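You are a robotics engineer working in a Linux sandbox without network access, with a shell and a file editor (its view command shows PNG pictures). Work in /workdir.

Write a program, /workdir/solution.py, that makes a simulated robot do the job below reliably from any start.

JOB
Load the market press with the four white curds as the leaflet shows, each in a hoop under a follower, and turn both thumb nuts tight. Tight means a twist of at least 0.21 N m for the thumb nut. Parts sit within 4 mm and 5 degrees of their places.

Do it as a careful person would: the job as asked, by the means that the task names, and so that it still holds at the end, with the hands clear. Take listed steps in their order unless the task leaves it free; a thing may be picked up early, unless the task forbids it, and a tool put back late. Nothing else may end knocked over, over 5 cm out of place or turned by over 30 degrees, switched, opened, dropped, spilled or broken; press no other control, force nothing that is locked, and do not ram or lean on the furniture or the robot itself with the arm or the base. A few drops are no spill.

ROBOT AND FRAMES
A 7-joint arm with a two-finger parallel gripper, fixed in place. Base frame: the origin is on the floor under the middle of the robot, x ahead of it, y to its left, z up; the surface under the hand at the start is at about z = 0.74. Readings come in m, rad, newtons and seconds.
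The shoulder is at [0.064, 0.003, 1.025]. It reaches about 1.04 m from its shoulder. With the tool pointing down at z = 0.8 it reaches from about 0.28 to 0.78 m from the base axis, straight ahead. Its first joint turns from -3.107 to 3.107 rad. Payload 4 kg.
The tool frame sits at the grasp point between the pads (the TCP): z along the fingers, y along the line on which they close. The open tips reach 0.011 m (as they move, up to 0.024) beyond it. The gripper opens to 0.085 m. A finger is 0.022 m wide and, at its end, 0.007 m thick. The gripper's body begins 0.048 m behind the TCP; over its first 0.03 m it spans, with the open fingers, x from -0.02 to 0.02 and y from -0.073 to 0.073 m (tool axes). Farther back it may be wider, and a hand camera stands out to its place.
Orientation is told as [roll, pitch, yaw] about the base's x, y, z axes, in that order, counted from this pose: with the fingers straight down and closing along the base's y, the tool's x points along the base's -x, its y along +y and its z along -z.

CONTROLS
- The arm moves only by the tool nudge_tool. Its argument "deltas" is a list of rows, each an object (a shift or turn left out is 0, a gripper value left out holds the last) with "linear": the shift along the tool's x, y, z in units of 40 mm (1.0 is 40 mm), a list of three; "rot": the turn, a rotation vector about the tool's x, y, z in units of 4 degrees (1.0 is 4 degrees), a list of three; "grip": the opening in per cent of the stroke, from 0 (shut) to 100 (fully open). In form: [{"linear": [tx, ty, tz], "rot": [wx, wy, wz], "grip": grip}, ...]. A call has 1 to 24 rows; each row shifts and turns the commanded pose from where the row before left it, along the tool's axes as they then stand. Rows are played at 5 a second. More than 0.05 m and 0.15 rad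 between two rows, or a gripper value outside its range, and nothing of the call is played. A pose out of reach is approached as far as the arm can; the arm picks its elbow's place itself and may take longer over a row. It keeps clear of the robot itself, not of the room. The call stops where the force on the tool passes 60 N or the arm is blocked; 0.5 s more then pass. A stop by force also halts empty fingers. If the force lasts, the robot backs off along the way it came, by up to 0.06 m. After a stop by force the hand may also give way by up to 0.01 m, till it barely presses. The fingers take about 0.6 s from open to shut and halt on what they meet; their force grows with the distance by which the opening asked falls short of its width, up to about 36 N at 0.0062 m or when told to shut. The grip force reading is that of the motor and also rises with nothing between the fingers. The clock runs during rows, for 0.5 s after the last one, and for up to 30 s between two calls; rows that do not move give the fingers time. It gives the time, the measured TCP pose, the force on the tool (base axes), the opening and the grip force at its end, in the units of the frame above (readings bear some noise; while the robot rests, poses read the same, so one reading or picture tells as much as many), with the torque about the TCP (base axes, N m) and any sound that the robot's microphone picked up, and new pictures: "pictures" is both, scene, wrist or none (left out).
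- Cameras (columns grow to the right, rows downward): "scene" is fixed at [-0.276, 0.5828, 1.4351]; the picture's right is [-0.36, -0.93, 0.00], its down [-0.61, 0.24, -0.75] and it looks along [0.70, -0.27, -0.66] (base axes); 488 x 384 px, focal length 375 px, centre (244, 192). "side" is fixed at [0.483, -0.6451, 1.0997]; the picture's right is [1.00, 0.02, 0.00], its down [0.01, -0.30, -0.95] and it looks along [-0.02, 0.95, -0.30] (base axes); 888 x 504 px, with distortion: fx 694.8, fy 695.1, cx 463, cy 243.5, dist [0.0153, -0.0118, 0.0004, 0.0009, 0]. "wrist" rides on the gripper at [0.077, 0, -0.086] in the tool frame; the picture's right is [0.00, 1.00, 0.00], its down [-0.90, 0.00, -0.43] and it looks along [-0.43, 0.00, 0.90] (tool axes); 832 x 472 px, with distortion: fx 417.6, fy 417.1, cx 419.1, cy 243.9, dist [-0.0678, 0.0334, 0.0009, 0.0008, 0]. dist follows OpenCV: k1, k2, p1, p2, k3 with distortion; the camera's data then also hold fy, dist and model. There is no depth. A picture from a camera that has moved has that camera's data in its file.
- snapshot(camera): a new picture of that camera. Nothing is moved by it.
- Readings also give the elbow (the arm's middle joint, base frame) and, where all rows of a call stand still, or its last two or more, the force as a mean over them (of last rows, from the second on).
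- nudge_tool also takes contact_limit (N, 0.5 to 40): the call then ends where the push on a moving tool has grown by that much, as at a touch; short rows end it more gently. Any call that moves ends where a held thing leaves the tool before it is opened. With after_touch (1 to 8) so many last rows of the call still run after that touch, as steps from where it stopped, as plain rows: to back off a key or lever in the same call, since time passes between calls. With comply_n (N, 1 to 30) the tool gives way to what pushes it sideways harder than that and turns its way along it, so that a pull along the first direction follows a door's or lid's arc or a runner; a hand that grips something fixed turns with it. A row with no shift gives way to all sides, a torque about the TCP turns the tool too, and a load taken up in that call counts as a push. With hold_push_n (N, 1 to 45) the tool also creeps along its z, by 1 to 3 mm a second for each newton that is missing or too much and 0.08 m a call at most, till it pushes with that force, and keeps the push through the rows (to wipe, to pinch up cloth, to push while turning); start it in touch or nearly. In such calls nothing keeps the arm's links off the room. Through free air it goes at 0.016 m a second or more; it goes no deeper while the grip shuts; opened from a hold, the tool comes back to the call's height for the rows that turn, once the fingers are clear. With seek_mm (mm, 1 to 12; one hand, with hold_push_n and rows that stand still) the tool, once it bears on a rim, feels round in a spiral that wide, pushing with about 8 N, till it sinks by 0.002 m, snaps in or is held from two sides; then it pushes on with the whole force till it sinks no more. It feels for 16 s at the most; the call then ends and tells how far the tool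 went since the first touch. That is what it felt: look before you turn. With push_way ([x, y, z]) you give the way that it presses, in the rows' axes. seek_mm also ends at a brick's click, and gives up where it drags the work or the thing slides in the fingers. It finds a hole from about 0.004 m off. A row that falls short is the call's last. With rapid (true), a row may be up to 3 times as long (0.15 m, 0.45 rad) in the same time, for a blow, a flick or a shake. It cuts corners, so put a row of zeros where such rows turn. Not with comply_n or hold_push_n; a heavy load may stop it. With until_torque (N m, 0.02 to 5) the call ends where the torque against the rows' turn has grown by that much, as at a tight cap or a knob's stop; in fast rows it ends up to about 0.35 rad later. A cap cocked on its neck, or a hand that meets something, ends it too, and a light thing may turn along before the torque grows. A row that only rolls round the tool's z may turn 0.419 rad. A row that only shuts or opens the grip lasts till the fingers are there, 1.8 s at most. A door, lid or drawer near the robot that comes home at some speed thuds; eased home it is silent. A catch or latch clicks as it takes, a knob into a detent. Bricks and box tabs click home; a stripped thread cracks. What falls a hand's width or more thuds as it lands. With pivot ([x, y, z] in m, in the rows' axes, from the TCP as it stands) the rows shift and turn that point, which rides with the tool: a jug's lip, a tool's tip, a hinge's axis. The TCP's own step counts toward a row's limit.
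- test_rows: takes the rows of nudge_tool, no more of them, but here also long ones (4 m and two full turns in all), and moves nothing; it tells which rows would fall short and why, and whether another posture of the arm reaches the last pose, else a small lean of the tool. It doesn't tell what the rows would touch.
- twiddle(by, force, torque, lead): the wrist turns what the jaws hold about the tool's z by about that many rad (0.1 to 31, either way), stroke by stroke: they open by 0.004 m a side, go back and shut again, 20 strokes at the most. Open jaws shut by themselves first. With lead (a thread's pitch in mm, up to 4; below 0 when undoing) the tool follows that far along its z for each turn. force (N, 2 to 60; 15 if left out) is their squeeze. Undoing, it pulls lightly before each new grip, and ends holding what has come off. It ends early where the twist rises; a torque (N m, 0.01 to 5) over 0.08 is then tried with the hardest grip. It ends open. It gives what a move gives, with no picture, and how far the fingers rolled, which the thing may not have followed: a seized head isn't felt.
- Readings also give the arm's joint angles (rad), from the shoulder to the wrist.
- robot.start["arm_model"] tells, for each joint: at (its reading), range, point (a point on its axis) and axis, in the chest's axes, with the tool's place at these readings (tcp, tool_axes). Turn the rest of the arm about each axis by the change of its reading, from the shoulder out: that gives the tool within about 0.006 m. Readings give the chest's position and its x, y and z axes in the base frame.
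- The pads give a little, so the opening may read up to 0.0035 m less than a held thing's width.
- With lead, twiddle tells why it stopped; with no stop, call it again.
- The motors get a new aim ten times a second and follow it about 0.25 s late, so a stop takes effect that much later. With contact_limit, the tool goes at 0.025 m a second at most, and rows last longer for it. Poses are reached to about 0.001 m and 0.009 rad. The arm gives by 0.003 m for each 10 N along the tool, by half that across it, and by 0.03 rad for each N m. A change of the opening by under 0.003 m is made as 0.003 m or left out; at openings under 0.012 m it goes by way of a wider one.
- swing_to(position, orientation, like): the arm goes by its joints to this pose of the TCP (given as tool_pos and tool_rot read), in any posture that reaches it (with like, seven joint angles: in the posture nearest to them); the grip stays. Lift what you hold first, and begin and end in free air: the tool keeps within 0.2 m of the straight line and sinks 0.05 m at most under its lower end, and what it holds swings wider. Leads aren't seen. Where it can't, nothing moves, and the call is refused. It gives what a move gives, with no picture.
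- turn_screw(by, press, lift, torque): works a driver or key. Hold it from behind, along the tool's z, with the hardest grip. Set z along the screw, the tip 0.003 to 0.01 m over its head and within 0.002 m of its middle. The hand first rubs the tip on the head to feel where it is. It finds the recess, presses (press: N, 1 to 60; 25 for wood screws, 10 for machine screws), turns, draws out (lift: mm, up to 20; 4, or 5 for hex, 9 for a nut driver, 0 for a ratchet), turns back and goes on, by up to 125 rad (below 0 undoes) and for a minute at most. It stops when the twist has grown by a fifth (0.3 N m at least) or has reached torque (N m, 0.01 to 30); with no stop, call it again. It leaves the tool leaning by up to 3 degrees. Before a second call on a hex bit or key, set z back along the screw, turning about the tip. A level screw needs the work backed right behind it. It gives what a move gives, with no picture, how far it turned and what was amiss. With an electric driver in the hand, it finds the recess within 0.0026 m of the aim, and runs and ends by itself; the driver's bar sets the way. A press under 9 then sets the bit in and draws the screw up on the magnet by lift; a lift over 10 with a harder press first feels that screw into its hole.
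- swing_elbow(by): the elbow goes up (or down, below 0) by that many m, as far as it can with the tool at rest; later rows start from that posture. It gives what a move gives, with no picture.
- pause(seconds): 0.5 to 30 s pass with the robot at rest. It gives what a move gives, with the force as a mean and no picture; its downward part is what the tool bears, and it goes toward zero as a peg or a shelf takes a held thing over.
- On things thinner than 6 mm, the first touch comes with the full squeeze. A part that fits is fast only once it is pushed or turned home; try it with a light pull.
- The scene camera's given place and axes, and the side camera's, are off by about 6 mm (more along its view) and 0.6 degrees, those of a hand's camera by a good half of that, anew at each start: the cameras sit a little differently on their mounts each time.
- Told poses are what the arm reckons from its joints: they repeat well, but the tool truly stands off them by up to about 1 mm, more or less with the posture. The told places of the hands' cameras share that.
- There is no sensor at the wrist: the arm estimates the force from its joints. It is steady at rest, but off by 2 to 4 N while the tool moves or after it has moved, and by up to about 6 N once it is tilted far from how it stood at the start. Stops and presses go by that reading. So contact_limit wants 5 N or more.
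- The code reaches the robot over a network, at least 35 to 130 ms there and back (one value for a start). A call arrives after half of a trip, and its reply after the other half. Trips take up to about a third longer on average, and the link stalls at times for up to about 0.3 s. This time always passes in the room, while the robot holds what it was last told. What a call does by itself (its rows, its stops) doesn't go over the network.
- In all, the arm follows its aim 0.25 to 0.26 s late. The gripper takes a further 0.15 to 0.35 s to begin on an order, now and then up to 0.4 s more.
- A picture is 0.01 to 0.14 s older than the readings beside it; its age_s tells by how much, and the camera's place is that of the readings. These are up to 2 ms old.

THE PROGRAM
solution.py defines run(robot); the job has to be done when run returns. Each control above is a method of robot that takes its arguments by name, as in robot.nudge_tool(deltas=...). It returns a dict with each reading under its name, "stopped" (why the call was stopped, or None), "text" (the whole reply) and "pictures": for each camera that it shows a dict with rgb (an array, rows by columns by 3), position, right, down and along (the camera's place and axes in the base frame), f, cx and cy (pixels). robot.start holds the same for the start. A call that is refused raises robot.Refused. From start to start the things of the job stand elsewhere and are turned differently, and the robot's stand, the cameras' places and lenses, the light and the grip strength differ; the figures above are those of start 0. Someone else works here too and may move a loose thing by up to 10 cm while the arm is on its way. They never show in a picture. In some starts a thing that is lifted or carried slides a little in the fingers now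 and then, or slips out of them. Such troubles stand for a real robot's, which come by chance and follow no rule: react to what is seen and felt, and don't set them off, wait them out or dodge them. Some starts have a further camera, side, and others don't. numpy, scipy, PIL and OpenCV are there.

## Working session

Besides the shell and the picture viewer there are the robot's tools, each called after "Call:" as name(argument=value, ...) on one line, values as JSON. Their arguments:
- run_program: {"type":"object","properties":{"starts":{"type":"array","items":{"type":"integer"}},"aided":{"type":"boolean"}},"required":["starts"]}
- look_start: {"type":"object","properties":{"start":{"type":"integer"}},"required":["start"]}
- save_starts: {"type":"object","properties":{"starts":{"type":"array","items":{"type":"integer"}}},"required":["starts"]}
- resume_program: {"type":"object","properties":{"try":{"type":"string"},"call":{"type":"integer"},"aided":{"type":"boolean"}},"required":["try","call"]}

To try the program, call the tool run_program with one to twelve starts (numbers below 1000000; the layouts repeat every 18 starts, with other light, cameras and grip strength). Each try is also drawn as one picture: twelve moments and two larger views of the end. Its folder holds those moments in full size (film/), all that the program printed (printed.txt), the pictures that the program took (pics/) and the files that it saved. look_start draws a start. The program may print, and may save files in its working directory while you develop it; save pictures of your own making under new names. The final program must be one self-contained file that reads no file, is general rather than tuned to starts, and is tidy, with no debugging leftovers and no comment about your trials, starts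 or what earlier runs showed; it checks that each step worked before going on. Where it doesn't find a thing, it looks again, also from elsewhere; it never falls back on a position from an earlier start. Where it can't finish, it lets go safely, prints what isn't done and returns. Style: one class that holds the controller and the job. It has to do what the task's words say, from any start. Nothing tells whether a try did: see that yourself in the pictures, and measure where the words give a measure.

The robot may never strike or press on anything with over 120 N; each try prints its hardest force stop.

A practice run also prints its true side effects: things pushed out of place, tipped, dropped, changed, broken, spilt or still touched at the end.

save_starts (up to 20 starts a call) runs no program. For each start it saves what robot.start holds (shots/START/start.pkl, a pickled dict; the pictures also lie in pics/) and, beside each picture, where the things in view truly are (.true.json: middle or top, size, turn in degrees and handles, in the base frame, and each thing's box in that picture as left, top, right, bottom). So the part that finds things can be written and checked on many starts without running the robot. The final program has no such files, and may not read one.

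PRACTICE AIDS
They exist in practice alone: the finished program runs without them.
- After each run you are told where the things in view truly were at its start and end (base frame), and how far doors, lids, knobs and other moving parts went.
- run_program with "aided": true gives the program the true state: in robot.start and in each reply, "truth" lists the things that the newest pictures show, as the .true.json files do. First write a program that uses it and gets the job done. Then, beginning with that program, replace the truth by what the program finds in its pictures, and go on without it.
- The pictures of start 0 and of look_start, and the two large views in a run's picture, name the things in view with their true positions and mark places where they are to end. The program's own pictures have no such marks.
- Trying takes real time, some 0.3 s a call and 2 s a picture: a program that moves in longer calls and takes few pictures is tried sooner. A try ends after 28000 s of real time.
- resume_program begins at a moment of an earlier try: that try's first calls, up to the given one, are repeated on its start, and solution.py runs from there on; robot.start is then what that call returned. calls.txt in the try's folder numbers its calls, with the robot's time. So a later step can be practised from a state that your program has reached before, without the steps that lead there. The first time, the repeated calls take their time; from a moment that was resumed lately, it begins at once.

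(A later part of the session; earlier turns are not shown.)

View /workdir/v/a.png

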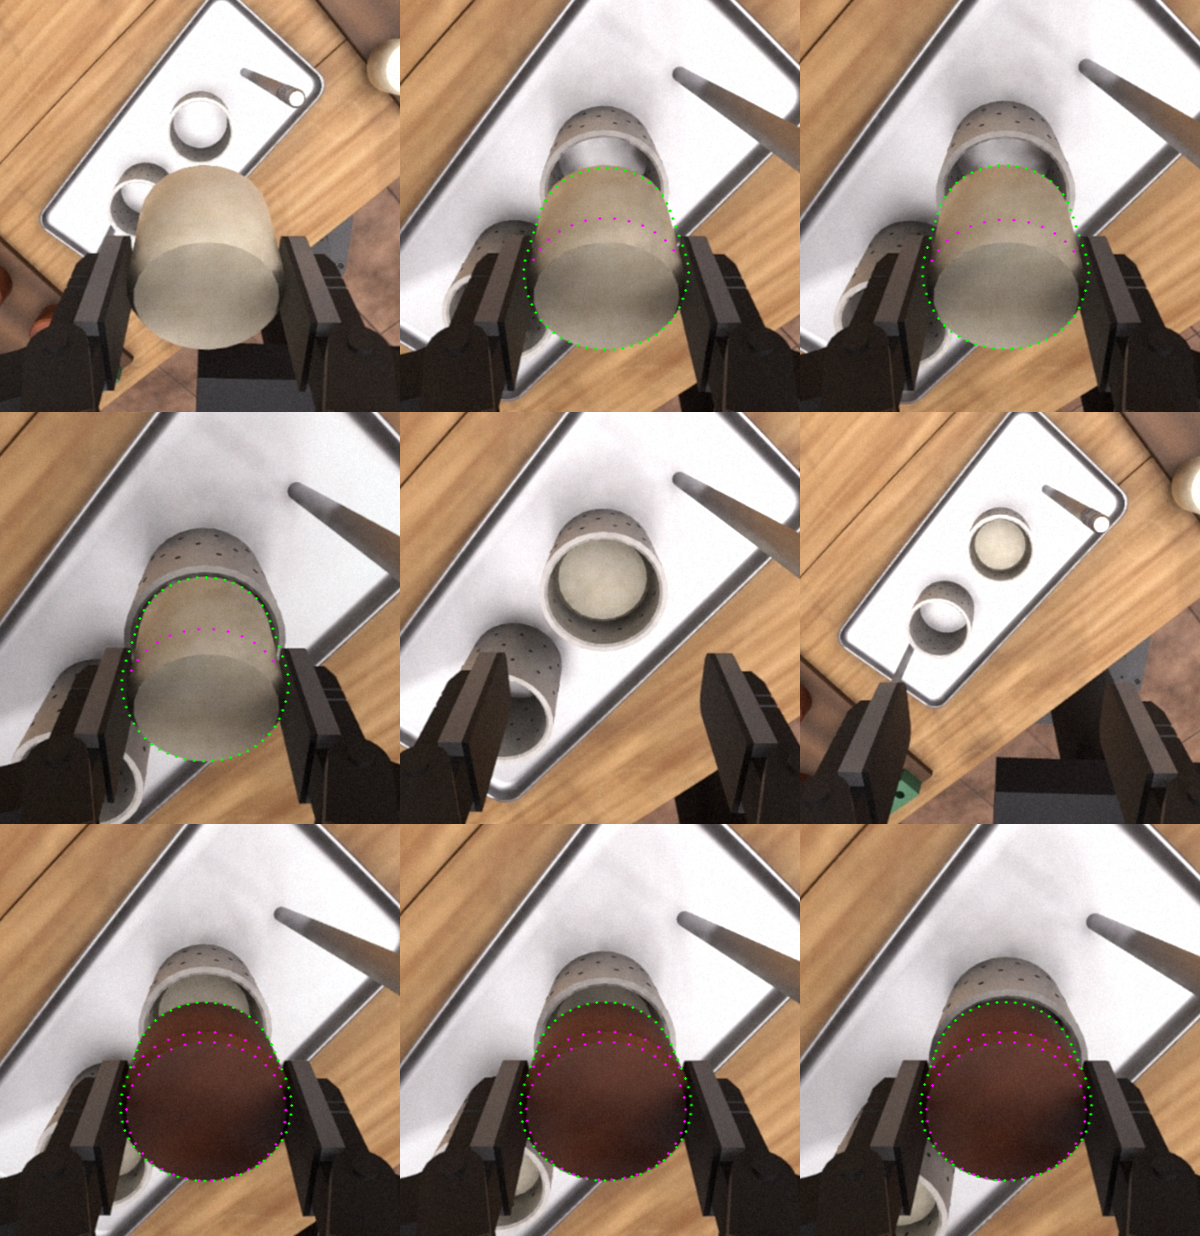

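```bash
cd /workdir && ls && wc -l src/* && cat build.py && cat dev.py
```

```text
base.py
build.py
cal0.py
dev.py
gather.py
meas.py
pics
runs
shots
show.py
solution.py
src
start0
t_a.py
t_ba.py
t_ba2.py
t_c2.py
t_cal.py
t_fit.py
t_fl.py
t_geom.py
t_nut.py
t_pl.py
t_plan.py
t_scan.py
t_st.py
t_st2.py
truth.py
tv.py
v
vis.py
   18 src/00_head.py
  118 src/10_geom.py
  176 src/20_view.py
  146 src/30_shapes.py
  253 src/40_fit.py
  138 src/50_plan.py
  327 src/60_job.py
 1176 total
"""build.py final | dev [state.pkl] [experiment.py]"""
import sys,glob,base64,re
src=''.join(open(f).read() for f in sorted(glob.glob('src/*.py')))
if sys.argv[1]=='final':
    src=''.join(l for l in src.splitlines(True) if not l.rstrip().endswith('#D'))
else:
    src+=open('dev.py').read(); st=None
    for a in sys.argv[2:]:
        if a.endswith('.pkl'): st=base64.b64encode(open(a,'rb').read())
        else: src+=open(a).read()
    src+='\nSTATE=%r\n'%st
open('solution.py','w').write(src); compile(src,'solution.py','exec'); print(len(src.splitlines()),'lines')

# ================================================================ dev layer
import pickle, time, traceback, base64, os
np.set_printoptions(suppress=True, linewidth=200, precision=3)
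SHAPES = {s.name: s for s in (PLANK, BAR, HOOP, CURD, FOLLOWER, NUT, STAND, LEAFLET)}
class Spy:
    def __init__(self, robot): self._r = robot; self.calls = 0; self.start = robot.start; self.Refused = robot.Refused; self.truth = robot.start.get('truth')
    def __getattr__(self, name):
        f = getattr(self._r, name)
        def call(**k):
            r = f(**k); self.calls += 1
            if r.get('truth'): self.truth = r['truth']
            return r
        return call
def pack(t): return None if t is None else {**vars(t), 'shape': t.shape.name}
def unpack(d): return None if d is None else Record(**{**d, 'shape': SHAPES[d['shape']]})
class Dev(MarketPress):
    def __init__(self, robot):
        self.log = open('log.txt', 'w'); self.n = 0; self.t0 = time.time(); self.tag = ''
        super().__init__(Spy(robot))
    def say(self, *a): print('[%d %.0fs]' % (self.robot.calls, self.reply['time_s']), *a, file=self.log, flush=True)
    def change(self, a, b): return '%s %s' % (np.round((a[0] - b[0]) * 1000, 1), np.round(np.degrees(spin_of(a[1] @ b[1].T)), 1))
    def show(self, things):
        self.say('seen', '; '.join('%s %s t%.0f %.2f' % (t.shape.name, np.round(t.pose[0] * 1000).astype(int), np.degrees(tilt_of(t.pose[1])), t.score) for t in things))
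    def state(self):
        return dict(camera=vars(self.camera), built=[pack(t) for t in self.built], loose=[pack(t) for t in self.loose], stand=pack(self.stand), leaflet=pack(self.leaflet), held=pack(self.held), aim=self.aim, calls=self.robot.calls)
    def restore(self, d):
        self.camera = Record(**d['camera']); self.built = [unpack(t) for t in d['built']]; self.loose = [unpack(t) for t in d['loose']]
        self.stand, self.leaflet, self.held, self.aim = unpack(d['stand']), unpack(d['leaflet']), unpack(d['held']), d['aim']
        self.robot.calls = d['calls']
    def mark(self):
        self.say('==== step', len(self.built), 'real %.0f' % (time.time() - self.t0))
        pickle.dump(self.state(), open('state_%d.pkl' % self.robot.calls, 'wb'))
    def snap(self):
        pic = super().snap(); d = dict(pic)
        d['png'] = cv2.imencode('.png', np.asarray(d.pop('rgb'), np.uint8))[1]
        d.update(gap=self.gap, state=self.state(), truth=self.robot.truth, who=[f.name for f in traceback.extract_stack()[-6:-1]])
        pickle.dump(d, open('pic_%03d.pkl' % self.n, 'wb')); self.say('pic', self.n); self.n += 1
        return pic
def run(robot):
    job = Dev(robot)
    try:
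        if STATE: job.restore(pickle.loads(base64.b64decode(STATE)))
        EXPERIMENT(job)
    except Exception:
        job.say(traceback.format_exc()); print(traceback.format_exc().splitlines()[-1])
    job.say('end real %.0f' % (time.time() - job.t0))
def EXPERIMENT(job):
    job.resume() if STATE else job.run()
```

```bash
cd /workdir && cat src/00_head* src/10_geom* src/20_view*
```

```text
"""Loads the market press as its leaflet shows and tightens both thumb nuts.

All lengths are in metres and all angles in radians. A pose is a pair (position, rotation matrix).
"""
import itertools
from types import SimpleNamespace as Record

import cv2
import numpy as np
from scipy.optimize import least_squares
from scipy.spatial.transform import Rotation

UP = np.array([0.0, 0.0, 1.0])
TOOL_DOWN = np.diag([-1.0, 1.0, -1.0])
STROKE = 0.085
CAMERA_PLACE, CAMERA_PITCH = np.array([0.0768, 0.0, -0.087]), np.radians(25.5)
SAFE_HEIGHT = 1.04


# ---------------------------------------------------------------- geometry

def spin(vector):
    """Rotation matrix of a rotation vector."""
    return cv2.Rodrigues(np.asarray(vector, float))[0]


def spin_of(matrix):
    """Rotation vector of a rotation matrix."""
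    return Rotation.from_matrix(matrix).as_rotvec()


def unit(vectors):
    return vectors / np.maximum(np.linalg.norm(vectors, axis=-1, keepdims=True), 1e-12)


def wrap(angle):
    return (angle + np.pi) % (2 * np.pi) - np.pi


def turn_between(a, b):
    """Rotation vector of the shortest turn from direction a to direction b."""
    axis = np.cross(a, b)
    return unit(axis) * np.arctan2(np.linalg.norm(axis), np.dot(a, b))


def tilt_of(rot):
    return np.arccos(np.clip(rot[2, 2], -1, 1))


def compose(a, b):
    return a[0] + a[1] @ b[0], a[1] @ b[1]


def invert(pose):
    return -pose[1].T @ pose[0], pose[1].T


def shifted(pose, by):
    return pose[0] + by, pose[1]


def carry(pose, points):
    """Points of the pose's own frame in the outer frame."""
    return points @ pose[1].T + pose[0]


def straight(start, end, step=0.04, turn=0.13):
    """Evenly spaced poses that lead from start to end."""
    vector = spin_of(end[1] @ start[1].T)
    count = int(max(np.linalg.norm(end[0] - start[0]) / step, np.linalg.norm(vector) / turn)) + 1
    return [(start[0] + share * (end[0] - start[0]), spin(share * vector) @ start[1])
            for share in np.arange(1, count + 1) / count]


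# ---------------------------------------------------------------- the arm

def measure_arm(start):
    """Shoulder, link lengths and joint ranges from the robot's own model."""
    model = start["arm_model"]
    points = np.array(model["point"])
    shoulder = np.r_[points[0, :2], points[1, 2]]
    return Record(shoulder=shoulder + start["chest position"], range=np.array(model["range"]),
                  upper=np.linalg.norm(points[3] - shoulder), fore=np.linalg.norm(points[5] - points[3]),
                  hand=np.linalg.norm(model["tcp"] - points[5]))


def posture(arm, pose):
    """Joint angles with the elbow up, or None if the pose is beyond the arm's length."""
    wrist = pose[0] - arm.hand * pose[1][:, 2] - arm.shoulder
    span = np.linalg.norm(wrist)
    if not abs(arm.upper - arm.fore) < span < arm.upper + arm.fore:
        return None
    heading = np.arctan2(wrist[1], wrist[0])
    elbow = np.arccos((span ** 2 - arm.upper ** 2 - arm.fore ** 2) / (2 * arm.upper * arm.fore))
    lift = np.arccos(wrist[2] / span) - np.arctan2(arm.fore * np.sin(elbow), arm.upper + arm.fore * np.cos(elbow))
    rest = spin([0, -lift - elbow, 0]) @ spin(-heading * UP) @ pose[1]
    twist = np.arctan2(rest[1, 2], rest[0, 2])
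    bend = np.arccos(np.clip(rest[2, 2], -1, 1))
    roll = np.arctan2(rest[2, 1], -rest[2, 0])
    return np.array([heading, lift, 0.0, elbow, -twist, bend, wrap(np.pi - roll)])


def leeway(arm, pose):
    """How far the joints stay from their ends and from awkward postures; below 0 the pose is unfit."""
    q = posture(arm, pose)
    if q is None:
        return -1.0
    return min(q[3] - 0.3, arm.range[3, 1] - 0.03 - q[3], 1.3 - abs(q[4]), q[5] - 0.1,
               arm.range[5, 1] - 0.08 - q[5], (arm.range[6, 1] - 0.3 - abs(q[6])) / 2)


def to_polar(arm, pose):
    """Heading, radius, height, the hand's yaw against the heading, and its lean in the heading's axes."""
    x, y = (pose[0] - arm.shoulder)[:2]
    heading = np.arctan2(y, x)
    local = spin(-heading * UP) @ pose[1]
    lean = turn_between(-UP, local[:, 2])
    level = spin(-lean) @ local
    return np.array([heading, np.hypot(x, y), pose[0][2], np.arctan2(level[1, 0], level[0, 0]), *lean[:2]])


def from_polar(arm, polar):
    heading, radius, height, yaw, lean_x, lean_y = polar
    about = spin(heading * UP)
    place = np.r_[arm.shoulder[:2], height] + radius * about[:, 0]
    return place, about @ spin([lean_x, lean_y, 0]) @ spin((yaw + np.pi) * UP) @ TOOL_DOWN


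def arc(arm, start, end):
    """Poses from start to end round the robot, with the last joint kept off its ends."""
    a, b = to_polar(arm, start), to_polar(arm, end)
    length = np.hypot(max(a[1], b[1]) * (b[0] - a[0]), np.linalg.norm(b[1:3] - a[1:3]))
    angle = np.hypot(b[0] - a[0] + b[3] - a[3], np.linalg.norm(b[4:] - a[4:])) + 0.5 * abs(b[0] - a[0])
    count = int(max(length / 0.04, angle / 0.13)) + 1
    return [from_polar(arm, a + (b - a) * share) for share in np.arange(1, count + 1) / count]


# ---------------------------------------------------------------- the hand

def fingertip(gap):
    """How far the fingertips reach beyond the tool point at this opening."""
    return np.sqrt(0.05715 ** 2 - (gap / 2 - 0.0053) ** 2) - 0.0324


def hand_boxes(gap):
    """The hand as boxes (lowest corner, highest corner) in the tool frame; the first six are the fingers."""
    tip, half = fingertip(gap), gap / 2
    finger = [(0.011, half + 0.008, tip - 0.012, tip), (0.011, half + 0.015, tip - 0.04, tip - 0.007),
              (0.018, half + 0.028, tip - 0.065, tip - 0.033)]
    boxes = [[(-x, half, back), (x, y, front)] for x, y, back, front in finger]
    boxes += [[(-x, -y, back), (x, -half, front)] for x, y, back, front in finger]
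    boxes += [[(-0.020, -0.073, -0.090), (0.020, 0.073, -0.048)],
              [(-0.040, -0.022, -0.300), (0.040, 0.022, -0.085)],
              [(-0.031, -0.038, -0.300), (0.031, 0.038, -0.085)],
              [(0.030, -0.014, -0.125), (0.100, 0.014, -0.078)],
              [(0.030, -0.048, -0.165), (0.083, 0.048, -0.130)],
              [(-0.054, -0.015, -0.122), (-0.030, 0.015, -0.072)]]
    return np.array(boxes)


def corners(box):
    return np.array(list(itertools.product(*np.transpose(box))))


# ---------------------------------------------------------------- pictures

def make_view(picture, gap, camera):
    """A hand-camera picture with its lens, its pose, the tool's pose, and the pixels that the fingers leave free."""
    axes = np.array([picture["right"], picture["down"], picture["along"]]).T
    told = np.array(picture["position"], float), Rotation.from_matrix(axes).as_matrix()
    mount = CAMERA_PLACE, spin([0, -CAMERA_PITCH, 0]) @ spin(np.pi / 2 * UP)
    view = Record(told=told, pose=compose(told, camera.correction), tool=compose(told, invert(mount)),
                  rgb=np.asarray(picture["rgb"], np.uint8), maps={}, table=camera.table,
                  focal=np.array([picture["f"], picture.get("fy", picture["f"])]),
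                  centre=np.array([picture["cx"], picture["cy"]]),
                  dist=np.array(picture.get("dist", np.zeros(5)), float))
    view.smooth = cv2.GaussianBlur(view.rgb.astype(np.float32), (0, 0), 0.8)
    hidden = np.zeros(view.rgb.shape[:2], np.uint8)
    for box in hand_boxes(gap)[:6]:
        cv2.fillConvexPoly(hidden, outline(view, carry(view.tool, corners(box))), 1)
    hidden = cv2.dilate(hidden, np.ones((camera.margin, camera.margin), np.uint8))
    hidden[:2] = hidden[-2:] = hidden[:, :2] = hidden[:, -2:] = 1
    view.free, view.cover = (1 - hidden).astype(np.float32), np.zeros(hidden.shape, np.float32)
    return view


def covered(view, things):
    """The view with, for each pixel, the height of the highest of these things that shows there."""
    cover = np.zeros_like(view.cover)
    pieces = [carry(thing.pose, piece) for thing in things for piece in thing.shape.pieces]
    for piece in sorted(pieces, key=lambda piece: piece[:, 2].max()):
        if ((piece - view.pose[0]) @ view.pose[1][:, 2]).min() > 0.02:
            cv2.fillConvexPoly(cover, outline(view, piece), float(piece[:, 2].max()))
    return Record(**{**vars(view), "cover": cv2.dilate(cover, np.ones((5, 5), np.uint8))})


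def outline(view, points):
    return cv2.convexHull(project(view, points).astype(np.int32))


def project(view, points):
    """Pixels of points."""
    local = (points - view.pose[0]) @ view.pose[1]
    depth = np.maximum(local[..., 2], 0.005)
    x, y = local[..., 0] / depth, local[..., 1] / depth
    square = x * x + y * y
    k1, k2, p1, p2, k3 = view.dist
    gain = 1 + square * (k1 + square * (k2 + square * k3))
    bent = np.stack([x * gain + 2 * p1 * x * y + p2 * (square + 2 * x * x),
                     y * gain + 2 * p2 * x * y + p1 * (square + 2 * y * y)], axis=-1)
    return np.clip(bent * view.focal + view.centre, -9000, 9000)


def sight_lines(view, pixels):
    """Directions of pixels in the camera's axes, at depth 1."""
    matrix = np.array([[view.focal[0], 0, view.centre[0]], [0, view.focal[1], view.centre[1]], [0, 0, 1]])
    flat = cv2.undistortPoints(np.asarray(pixels, float).reshape(-1, 1, 2), matrix, view.dist)[:, 0]
    return np.c_[flat, np.ones(len(flat))]


def on_level(view, pixels, height):
    """Where the pixels' lines of sight meet a level plane."""
    lines = sight_lines(view, pixels) @ view.pose[1].T
    return view.pose[0] + lines * ((height - view.pose[0][2]) / lines[:, 2:])


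def sample(image, pixels):
    """The image at a rows x columns x 2 array of pixels; 0 outside it."""
    return cv2.remap(image, pixels.astype(np.float32), None, cv2.INTER_LINEAR)


def table_colour(views):
    """The median colour of the wooden table top, by which light and colour cast are judged."""
    pixels = np.concatenate([view.smooth[::4, ::4].reshape(-1, 3) for view in views]) + 1
    warm, yellow = np.log(pixels[:, 0] / pixels[:, 1]), np.log(pixels[:, 1] / pixels[:, 2])
    wood = pixels[(warm > 0.1) & (warm < 0.45) & (yellow > warm + 0.02) & (yellow < 0.6) & (pixels[:, 1] > 60)]
    return np.median(wood, axis=0)


def colour_map(view, colour):
    """For each pixel, how much it looks like this colour, from 0 to 1."""
    if not view.maps:
        def above(values, edge, soft=0.04):
            return np.clip(0.5 + (values - edge) / (2 * soft), 0, 1)

        level = np.log((cv2.GaussianBlur(view.smooth, (0, 0), 0.8) + 4) / (view.table + 4).astype(np.float32))
        light = level[..., 1]
        warm, yellow = level[..., 0] - light + 0.26, light - level[..., 2] + 0.36
        clipped = above(view.smooth[..., 0], 248, 5)
        glare = above(view.smooth[..., 1], 244, 5)
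        grey = above(-warm, -0.13) * above(warm, -0.12) * above(light, -0.95, 0.15) * above(yellow, -0.15)
        view.maps.update({
            "wood": above(yellow, 0.3) * above(warm, 0.08) * above(-warm, -0.45) * above(light, -0.45, 0.1),
            "board": above(-yellow, -0.27) * above(warm, 0.1),
            "white": grey * above(0.25 * warm - yellow, 0.08 * clipped - 0.24),
            "red": above(warm - 0.6 * yellow, 0.215, 0.035) * above(warm - yellow, 0.12) * above(-light, -0.1, 0.1),
            "green": above(-warm, 0.13) * above(yellow, 0.02),
            "brass": np.maximum(above(yellow - warm, 0.3, 0.08) * above(yellow, 0.45, 0.08) * above(warm, -0.08), glare)})
    return view.maps[colour]


def shared_features(views):
    """Features that show in two views: the views' numbers and the two lines of sight."""
    sift, found = cv2.SIFT_create(2000, contrastThreshold=0.012), []
    for view in views:
        keys, looks = sift.detectAndCompute(cv2.cvtColor(view.rgb, cv2.COLOR_RGB2GRAY),
                                            cv2.erode(view.free.astype(np.uint8), np.ones((11, 11), np.uint8)))
        found.append((unit(sight_lines(view, np.array([key.pt for key in keys]) - 0.25)), looks))
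    pairs = [(i, j, found[i][0][best.queryIdx], found[j][0][best.trainIdx])
             for i, j in itertools.combinations(range(len(views)), 2)
             for best, second in cv2.BFMatcher().knnMatch(found[i][1], found[j][1], k=2)
             if best.distance < 0.8 * second.distance]
    return map(np.array, zip(*pairs))


def camera_correction(views):
    """How the camera truly sits against its told pose.

    The lines of sight to a shared feature have to meet, and those to the wood grain have to meet
    on the table. Each view may also be off a little by itself.
    """
    first, second, lines_a, lines_b = shared_features(views)
    places, axes = (np.array([view.told[k] for view in views]) for k in (0, 1))

    def meeting(change):
        own = change[6:].reshape(-1, 6)
        origin = places + axes @ change[:3] + own[:, :3]
        turned = Rotation.from_rotvec(own[:, 3:]).as_matrix() @ axes @ spin(change[3:6])
        a, b = np.einsum("nij,nj->ni", turned[first], lines_a), np.einsum("nij,nj->ni", turned[second], lines_b)
        base, normal = origin[second] - origin[first], np.cross(a, b)
        across_a, across_b, sine = np.cross(base, a), np.cross(base, b), np.linalg.norm(normal, axis=1) + 1e-9
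        miss = (normal * base).sum(axis=1) / np.hypot(*np.linalg.norm([across_a, across_b], axis=2))
        drop = (across_b * normal).sum(axis=1) / sine ** 2 * a[:, 2]
        return miss * views[0].focal[0], origin[first, 2] + drop, sine * views[0].focal[0] / (np.abs(drop) + 0.01) / 1.4

    def misses(change):
        miss, height, gain = meeting(change)
        return np.r_[miss[kept], ((height - TABLE) * gain)[on_table], 0.6 * change / spread]

    change = np.zeros(6 + 6 * len(views))
    for pixels, search, freedom in ((5.0, None, 0.1), (1.5, None, 0.1), (0.8, 0.016, 0.3), (0.6, 0.003, 1), (0.3, 0.0, 1)):
        spread = freedom * np.r_[[0.01] * 3, [0.05] * 3, ([0.0004] * 3 + [0.001] * 3) * len(views)]
        miss, height, _ = meeting(change)
        kept = (np.abs(miss) < 4 * pixels) & (np.abs(height - TABLE - 0.1) < 0.2)
        on_table = np.zeros(len(kept), bool)
        if search is not None:
            levels = TABLE + np.linspace(-search, search, 33)[:, None]
            crowd, below = ((np.abs(height[kept] - levels + step) < 0.003).sum(axis=1) for step in (0, BOARD - TABLE))
            on_table = kept & (np.abs(height - levels[np.argmax(crowd - 2 * below)]) < 0.003)
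        change = least_squares(misses, change, loss="soft_l1" if search else "cauchy", f_scale=pixels,
                               x_scale=spread, max_nfev=10).x
    return change[:3], spin(change[3:6])
```

```bash
cd /workdir && cat src/30_shapes* src/40_fit*
```

```text
# ---------------------------------------------------------------- the things of the job

def ring(radius, height, count=36, x=0.0):
    angles = (np.arange(count) + 0.5) * 2 * np.pi / count
    return np.c_[x + radius * np.cos(angles), radius * np.sin(angles), np.full(count, height)]


def block(x, y, z):
    return corners([(-x, -y, -z), (x, y, z)])


def barrel(radius, height, end_radius, bevel):
    return np.concatenate([ring(r, side * z) for r, z in ((radius, height - bevel), (end_radius, height))
                           for side in (-1, 1)])


def lattice(half, step):
    """Points on the top and the bottom of a block."""
    spans = [np.linspace(-h, h, int(2 * h / step) + 2) for h in half[:2]]
    return np.array(list(itertools.product(*spans, (-half[2], half[2]))))


def marks(points, darker, face):
    """Edges inside a thing's outline: points, the way to the darker side, and the face that must be seen."""
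    points = np.array(points, float)
    return np.stack([points, np.broadcast_to(darker, points.shape), np.broadcast_to(face, points.shape)], axis=1)


def rim_marks(radius, height, count=36):
    """A top edge above a darker wall."""
    return marks(ring(radius, height, count), ring(1, 0, count), unit(ring(1, 0.02, count)))


def face_marks(radius, height, count=36, x=0.0):
    """A round face inside a darker bevel."""
    return marks(ring(radius, height, count, x), ring(1, 0, count), UP)


def hole_marks(radius, height, count=16, x=0.0):
    return marks(ring(radius, height, count, x), -ring(1, 0, count), UP)


def beam_marks(width, height):
    """The holes of a plank or bar, and its long top edges above their darker sides."""
    return [hole_marks(0.0055, height, x=side * ROD) for side in (-1, 1)] + [
        marks([(x, side * width, height) for x in np.linspace(-0.11, 0.11, 24)], (0, side, 0), (0, side, 0))
        for side in (-1, 1)]


def groove_marks(height):
    """The grooves of a plank's two drain discs."""
    found = []
    for middle, k, side in itertools.product((-SEAT, SEAT), range(-3, 4), (-1, 1)):
        y = 0.00555 * k
        half = np.sqrt(0.0212 ** 2 - y ** 2)
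        found.append(marks([(middle + x * half, y + side * 0.00065, height) for x in (-0.6, 0.6)], (0, -side, 0), UP))
        found.append(marks([(middle + side * half, y, height)], (-side, 0, 0), UP))
    return found


def both_ends(found):
    return found + [mark * (1, -1, -1) for mark in found]


def make_part(name, colour, body, edges, depths, squeeze, offsets=None):
    """A part: a convex body round its middle, the edges that show inside its outline, and how to hold it.

    The fingertips go down its sides by one of the depths and shut by squeeze further than its width.
    Long parts are held at one of the offsets from their middle.
    """
    half = np.full(3, np.linalg.norm(body[:, :2], axis=1).max())
    if offsets:
        half = body.max(axis=0)
        skin = lattice(half, 0.008)
    else:
        half[2] = body[:, 2].max()
        skin = np.concatenate([ring(half[0], z, 20) for z in np.linspace(-half[2], half[2], 5)]
                              + [ring(0.008, half[2], 3)])
    return Record(name=name, colour=colour, pieces=[body], marks=np.concatenate(edges), half=half, skin=skin,
                  is_round=not offsets, depths=depths, squeeze=squeeze, offsets=offsets or (0.0,))


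def make_stand():
    """The tray and its two rods; the origin is on the table."""
    rods = [np.r_[ring(0.004, 0.1, 16, x), ring(0.004, ROD_TOP - 0.001, 16, x), ring(0.003, ROD_TOP, 16, x)]
            for x in (-ROD, ROD)]
    sides = [(x, side * 0.059, 0.011) for x in np.linspace(-0.11, 0.11, 16) for side in (-1, 1)]
    ends = [(side * 0.134, y, 0.011) for y in np.linspace(-0.04, 0.04, 8) for side in (-1, 1)]
    edges = [marks(sides, np.sign(sides) * (0, 1, 0), UP), marks(ends, np.sign(ends) * (1, 0, 0), UP)]
    edges += [face_marks(0.003, ROD_TOP, 16, x) for x in (-ROD, ROD)]
    tray = lattice((0.14, 0.065, 0.02), 0.008)
    skin = [tray[(tray[:, 2] > 0) & (np.abs(tray[:, :2]) > (0.13, 0.055)).any(axis=1)]]
    skin += [ring(0.0045, z, 6, x) for x in (-ROD, ROD) for z in np.linspace(0.01, ROD_TOP, 22)]
    return Record(name="stand", colour=None, pieces=rods, marks=np.concatenate(edges), skin=np.concatenate(skin),
                  half=np.array([0.14, 0.065, ROD_TOP]), is_round=False)


def make_leaflet():
    """The leaflet as an obstacle; the origin is under its lower edge, and it leans back along y."""
    sheet = lattice((0.225, 0.155, 0.012), 0.015) + (0, 0.15, 0)
    return Record(name="leaflet", skin=sheet @ spin([np.radians(61), 0, 0]).T, half=np.array([0.21, 0.15, 0.13]),
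                  is_round=False)


TABLE, BOARD = 0.740, 0.750
ROD, SEAT, ROD_TOP, TRAY_FLOOR = 0.098, 0.042, 0.220, 0.009
DISC, HUB = 0.006, 0.004
PLANK = make_part("plank", None, block(0.115, 0.028, 0.007), beam_marks(0.028, 0.007) + groove_marks(0.007 + DISC),
                  (0.0115, 0.009, 0.006), 0.012, (0.023, 0.0, -0.03, 0.06, -0.06))
BAR = make_part("bar", "green", block(0.115, 0.014, 0.01), both_ends(beam_marks(0.014, 0.01)),
                (0.016, 0.012, 0.008), 0.012, (-0.027, 0.023, -0.06, 0.06))
HOOP = make_part("hoop", "white", barrel(0.028, 0.027, 0.028, 0.001),
                 both_ends([rim_marks(0.028, 0.027), hole_marks(0.025, 0.0258, 36)]), (0.026, 0.018), 0.004)
CURD = make_part("curd", "white", barrel(0.023, 0.019, 0.021, 0.005), both_ends([rim_marks(0.021, 0.019)]),
                 (0.017, 0.013), 0.002)
FOLLOWER = make_part("follower", "red", barrel(0.0235, 0.015, 0.0215, 0.002),
                     both_ends([rim_marks(0.0235, 0.013), face_marks(0.0215, 0.015)]), (0.015, 0.011), 0.012)
NUT = make_part("thumb nut", "brass", barrel(0.0152, 0.006, 0.0152, 0.001),
                both_ends([rim_marks(0.0152, 0.006, 24), hole_marks(0.0041, 0.006)]), (0.011, 0.008, 0.005), 0.012)
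STAND, LEAFLET = make_stand(), make_leaflet()


def leaflet_steps():
    """The parts in the leaflet's order.

    Each step tells where the part's middle goes in the stand's frame, which earlier step's part
    guides it (None for the rods), and the height of the tip or rim that it has to find on its way down.
    """
    steps, floor = [], TRAY_FLOOR

    def add(shape, x, bottom, guide, mouth):
        steps.append(Record(shape=shape, place=np.array([x, 0, bottom + shape.half[2]]), guide=guide, mouth=mouth))
        return bottom + 2 * shape.half[2]

    for _ in range(2):
        plank = len(steps)
        face = add(PLANK, 0, floor, None, ROD_TOP)
        rim, _ = (add(HOOP, x, face, plank, face + DISC) for x in (-SEAT, SEAT))
        curds, _ = (add(CURD, x, face + DISC, plank + k, rim) for k, x in ((1, -SEAT), (2, SEAT)))
        floor, _ = (add(FOLLOWER, x, curds, plank + k, rim) for k, x in ((1, -SEAT), (2, SEAT)))
    add(BAR, 0, floor, None, ROD_TOP)
    for x in (-ROD, ROD):
        add(NUT, x, ROD_TOP + HUB, None, ROD_TOP)
    return steps

# ---------------------------------------------------------------- finding things

def contour(view, shape, pose):
    """Points on the thing's outline and inner edges, their pixels, and the edges' normals in the picture."""
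    points, normals = [], []
    for piece in shape.pieces:
        local = (carry(pose, piece) - view.pose[0]) @ view.pose[1]
        flat = local[:, :2] / np.maximum(local[:, 2:], 0.01)
        order = cv2.convexHull(flat.astype(np.float32), returnPoints=False)[:, 0]
        order = np.r_[order, order[0]]
        sides = np.diff(flat[order], axis=0)
        run = np.r_[0, np.cumsum(np.linalg.norm(sides, axis=1))]
        spots = np.linspace(0, run[-1], (60 if shape.is_round else 110) + 1)[:-1]
        side = np.searchsorted(run, spots, side="right") - 1
        share = ((spots - run[side]) / (run[side + 1] - run[side]))[:, None]
        points.append(carry(pose, piece[order[side]] * (1 - share) + piece[order[side + 1]] * share))
        normals.append(unit(sides[side][:, ::-1] * (1, -1)))
    outline_count = sum(map(len, points))
    inner, darker, face = carry(pose, shape.marks[:, 0]), *(shape.marks[:, k] @ pose[1].T for k in (1, 2))
    eye = unit(view.pose[0] - inner)
    seen = ((eye * face).sum(axis=1) > 0.08) & (eye @ pose[1][:, 2] * np.sign(shape.marks[:, 0, 2]) > 0.1)
    inner, darker = inner[seen], darker[seen]
    here = project(view, inner)
    along = project(view, inner + 1e-4 * np.cross(darker, pose[1][:, 2])) - here
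    across = unit(along[:, ::-1] * (1, -1))
    down = project(view, inner + 1e-4 * (darker - pose[1][:, 2] * (shape.marks[seen, 2, 2:] ** 2 < 0.5)
                                         * np.sign(shape.marks[seen, 0, 2:]))) - here
    points.append(inner)
    normals.append(across * np.sign((across * down).sum(axis=1))[:, None])
    points, normals = np.concatenate(points), np.concatenate(normals)
    return Record(points=points, pixels=project(view, points), normals=normals,
                  marked=np.arange(len(points)) >= outline_count)


def edge_profiles(view, shape, lines, reach):
    """Across each contour point: how strong an edge is at each pixel offset, by contrast and by colour."""
    offsets = np.arange(-reach - 2, reach + 3)
    pixels = lines.pixels[:, None] + lines.normals[:, None] * offsets[:, None]
    image = np.sqrt(sample(view.smooth, pixels) + 10)
    drop = (image[:, 1:-3] - image[:, 3:-1]) / np.sqrt(view.table[1] / 160)
    contrast = np.where(lines.marked[:, None], np.maximum(drop.mean(axis=2), 0), np.sqrt((drop ** 2).mean(axis=2)))
    tint = sample(colour_map(view, shape.colour), pixels) if shape.colour else np.zeros(pixels.shape[:2])
    step = np.maximum(tint[:, :-4] - tint[:, 4:], 0) * ~lines.marked[:, None]
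    free = (sample(view.free, pixels) > 0.99) & (sample(view.cover, pixels) < lines.points[:, 2:] + 0.003)
    free = free[:, :-4] & free[:, 4:]
    return contrast * free, step * free, free[:, reach]


def edge_offsets(view, shape, lines, reach):
    """For each contour point, how far off the best edge lies (pixels) and how much it counts."""
    contrast, step, free = edge_profiles(view, shape, lines, reach)
    offsets = np.arange(-reach, reach + 1)
    strength = contrast / (contrast + 1.0)
    if reach > 3 and shape.colour:
        strength = np.where(lines.marked[:, None], 0.7 * strength, 0.3 * strength + step)
    best = np.argmax(strength * np.exp(-0.5 * (offsets / (1.0 * reach)) ** 2), axis=1)
    rows = np.arange(len(best))
    for _ in range(2):
        best = np.clip(best, 1, 2 * reach - 1)
        best = best + np.argmax([strength[rows, best + k] for k in (-1, 0, 1)], axis=0) - 1
    inside = (best > 0) & (best < 2 * reach)
    best = np.clip(best, 1, 2 * reach - 1)
    before, peak, after = ((contrast if reach <= 3 else strength)[rows, best + k] for k in (-1, 0, 1))
    fraction = np.clip(0.5 * (after - before) / np.maximum(2 * peak - before - after, 1e-6), -0.5, 0.5)
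    return offsets[best] + fraction, strength[rows, best] ** 2 * inside * free


def fit(views, shape, start, slack, reaches, axes=np.eye(3)):
    """The pose near start whose contour lies on the pictures' edges.

    slack tells how far the pose may be off: three shifts along the axes and three turns about them.
    Each round looks as many pixels to both sides as its entry in reaches.
    """
    pose, scaled = start, np.kron(np.eye(2), axes) / slack
    stiffness = scaled @ scaled.T
    for reach in reaches:
        slopes, misses, weights = [], [], []
        for view in views:
            lines = contour(view, shape, pose)
            miss, weight = edge_offsets(view, shape, lines, reach)
            moved = project(view, lines.points[:, None] + 1e-4 * np.eye(3)) - lines.pixels[:, None]
            slope = np.einsum("nij,nj->ni", moved, lines.normals) / 1e-4
            slopes.append(np.c_[slope, np.cross(lines.points - pose[0], slope)])
            misses.append(miss)
            weights.append(weight)
        slope, miss, weight = map(np.concatenate, (slopes, misses, weights))
        back = np.r_[start[0] - pose[0], spin_of(start[1] @ pose[1].T)]
        change, width = np.zeros(6), max(0.6, 0.3 * reach - 0.3)
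        for scale in (2.5, 1.5, 1.0, 1.0):
            trust = weight / (1 + ((miss - slope @ change) / (scale * width)) ** 2) ** 2 / (2 * width) ** 2
            change = np.linalg.solve((slope.T * trust) @ slope + stiffness, (slope.T * trust) @ miss + stiffness @ back)
        pose = pose[0] + change[:3], spin(change[3:]) @ pose[1]
    return pose


def support(views, shape, pose):
    """The share of the thing's visible contour that the pictures bear out, from 0 to 1."""
    good, count = 0.0, 0
    for view in views:
        lines = contour(view, shape, pose)
        contrast, step, free = edge_profiles(view, shape, lines, 3)
        near = contrast[:, 2:5].max(axis=1)
        sharp = np.clip(near / 0.7, 0, 1) * (near >= 0.9 * contrast.max(axis=1))
        if shape.colour:
            sharp = np.where(lines.marked, sharp, 0.5 * sharp + 0.5 * np.clip(1.6 * step[:, 2:5].max(axis=1), 0, 1))
        good, count = good + sharp[free].sum(), count + free.sum()
    return good / max(count, 40)


def visible_share(view, shape, pose):
    pixels = project(view, carry(pose, shape.skin[::3]))
    return sample(view.free, pixels[None]).mean()


def footprint(shape, angle, cell):
    """A filter that answers to the thing as it shows from above, turned by this angle."""
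    size = int((shape.half[0] + 0.03) / cell)
    u, v = np.meshgrid(*[np.arange(-size, size + 1) * cell] * 2)
    x, y = u * np.cos(angle) + v * np.sin(angle), v * np.cos(angle) - u * np.sin(angle)
    radius = np.hypot(x, y) / shape.half[0]
    beyond = np.maximum(np.abs(x) - shape.half[0], np.abs(y) - shape.half[1])
    if shape.is_round:
        inner = np.abs(radius - 0.92) < 0.09 if shape is HOOP else np.abs(radius - 0.6) < 0.25
        outer = np.abs(radius - 1.4) < 0.15
    elif shape is LEAFLET:
        inner = (np.abs(x) < 0.205) & (np.abs(y - 0.012) < 0.008)
        outer = (np.abs(x) < 0.205) & (np.abs(y + 0.012) < 0.008) | (np.abs(np.abs(x) - 0.228) < 0.012) & (np.abs(y) < 0.012)
    else:
        inner, outer = np.abs(beyond + 0.009) < 0.006, np.abs(beyond - 0.011) < 0.006
    return (inner / inner.sum() - outer / outer.sum()).astype(np.float32)


def level_grid(middle, radius, cell, height):
    steps = np.arange(-radius, radius, cell)
    return np.stack([*np.meshgrid(middle[0] + steps, middle[1] + steps), np.full((len(steps),) * 2, height)], axis=-1)


def colour_plan(views, colour, grid):
    """How much each point of a level grid shows this colour; steep looks count most."""
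    total, weight = np.zeros(grid.shape[:2], np.float32), np.zeros(grid.shape[:2], np.float32)
    for view in views:
        pixels = project(view, grid)
        steep = sample(view.free, pixels) * unit(view.pose[0] - grid)[..., 2].astype(np.float32) ** 8
        total += steep * sample(colour_map(view, colour), pixels)
        weight += steep
    return total / (weight + 0.003)


def colour_hints(views, shape, colour, height, middle, radius, count):
    """The likeliest places and yaws of a thing whose colour shows at this height."""
    cell = 0.002 if shape.is_round else 0.003 if shape is BAR else 0.005
    grid = level_grid(middle, radius + shape.half[0] + 0.02, cell, height)
    plan = colour_plan(views, colour, grid)
    angles = [0.0] if shape.is_round else np.arange(0, 2 * np.pi if shape is LEAFLET else np.pi, np.pi / 36)
    answers = np.array([cv2.filter2D(plan, -1, footprint(shape, angle, cell)) for angle in angles])
    best, found = answers.max(axis=0), []
    best[np.linalg.norm(grid[..., :2] - middle[:2], axis=-1) > radius] = 0
    while len(found) < count and best.max() > 0.35:
        row, column = np.unravel_index(np.argmax(best), best.shape)
        found.append((grid[row, column], angles[np.argmax(answers[:, row, column])]))
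        cv2.circle(best, (int(column), int(row)), int(max(0.025, shape.half[1]) / cell), 0, -1)
    return found


def plank_hints(views, middle, radius):
    """Places and yaws of pairs of dark holes in light wood that are as far apart as the rods."""
    grid = level_grid(middle, radius + ROD + 0.02, 0.002, BOARD + 0.012)
    collar, found = cv2.circle(np.zeros((11, 11), np.uint8), (5, 5), 5, 1), []
    for view in views:
        light = np.log(sample(view.smooth[..., 0], project(view, grid)) + 4)
        around = cv2.erode(light, collar)
        depth = (around - light) * (around > np.log(0.6 * view.table[0]))
        holes = grid[(depth > 0.4) & (depth == cv2.dilate(depth, np.ones((9, 9), np.uint8)))]
        for a, b in itertools.combinations(holes, 2):
            place, misfit = (a + b) / 2, abs(np.linalg.norm(a - b) - 2 * ROD)
            between = sample(view.smooth[..., 0], project(view, np.linspace(a, b, 21)[None, 2:-2]))
            if misfit < 0.02 and np.linalg.norm((place - middle)[:2]) < radius and between.min() > 0.45 * view.table[0]:
                found.append((misfit, place, np.arctan2(b[1] - a[1], b[0] - a[0])))
    return [hint[1:] for hint in sorted(found, key=lambda hint: hint[0])[:12]]


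def resting_poses(shape, place, yaw):
    """Ways in which a thing may rest near this place: upright, leaning on an edge, or on its side."""
    def rest(floor, lean, turn=np.eye(3)):
        rot = spin(lean) @ spin(yaw * UP) @ turn
        return np.r_[place[:2], floor - carry((0, rot), shape.skin)[:, 2].min()], rot

    poses = [rest(BOARD, 0 * UP), rest(TABLE, 0 * UP)]
    if not shape.is_round:
        across = spin(yaw * UP)[:, 1]
        poses += [rest(TABLE, side * 0.3 * np.cross(across, UP)) for side in (-1, 1)]
        poses += [rest(TABLE, side * 0.1 * across) for side in (-1, 1)]
        return poses + [rest(BOARD - 0.005, 0 * UP, spin([np.pi / 2, 0, 0]))] * (shape is BAR)
    poses += [rest(TABLE, 0.4 * axis) for axis in ring(1, 0, 6)]
    poses += [rest(TABLE, 0.85 * axis) for axis in ring(1, 0, 8)] * (shape is NUT)
    return poses + [rest(BOARD - 0.005, np.pi / 2 * axis) for axis in ring(1, 0, 12)[:6]]


def best_views(views, shape, pose, count=3):
    """The views that show the thing whole, from near and from above."""
    def worth(view):
        way = view.pose[0] - pose[0]
        return visible_share(view, shape, pose) ** 2 * way[2] ** 2 / np.linalg.norm(way) ** 3

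    return [view for view in sorted(views, key=worth, reverse=True)[:count] if visible_share(view, shape, pose) > 0.4]


def refine(views, shape, pose, reaches=(5, 3, 3)):
    pose = fit(views, shape, pose, (0.01, 0.01, 0.005, 0.3, 0.3, 0.2), reaches)
    return Record(shape=shape, pose=pose, score=support(views, shape, pose))


def identify(views, shape, place, yaw):
    """The thing near this place, in the pose that the views bear out best."""
    starts = resting_poses(shape, place, yaw)
    views = best_views(views, shape, starts[0])
    if not views:
        return Record(shape=shape, pose=starts[0], score=0.0)
    tries = [refine(views, shape, starts[0], (10, 7, 5, 3))]
    if tries[0].score < 0.9:
        tries += [refine(views, shape, start, (10, 7, 5, 3)) for start in starts[1:]]
    return max((refine(views, shape, thing.pose) for thing in sorted(tries, key=lambda thing: -thing.score)[:3]),
               key=lambda thing: thing.score)


def overlap(a, b):
    """Whether two findings claim the same room."""
    inside = np.abs(carry(compose(invert(a.pose), b.pose), 0.6 * b.shape.skin)) < 0.8 * a.shape.half
    return np.linalg.norm(a.pose[0] - b.pose[0]) < 0.022 or inside.all(axis=1).mean() > 0.15


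def scan(views, middle, radius):
    """All loose parts within radius of middle."""
    found = []
    for shape, height, count in ((PLANK, None, 2), (BAR, 0.768, 1), (HOOP, 0.8, 4), (CURD, 0.782, 4),
                                 (FOLLOWER, 0.776, 4), (NUT, 0.763, 2)):
        if shape is PLANK:
            hints = plank_hints(views, middle, radius)
        else:
            hints = colour_hints(views, shape, shape.colour, height, middle, radius, count + 3)
        for place, yaw in hints:
            if not any(np.linalg.norm((thing.pose[0] - place)[:2]) < 0.018 and thing.score > 0.8 for thing in found):
                found.append(identify(views, shape, place, yaw))
    things = []
    for thing in sorted(found, key=lambda thing: -thing.score):
        if thing.score > 0.55 and not any(overlap(other, thing) for other in things):
            things.append(thing)
    return things


def tilt_from_upright(thing):
    return np.arccos(min(abs(thing.pose[1][2, 2]), 1))
```

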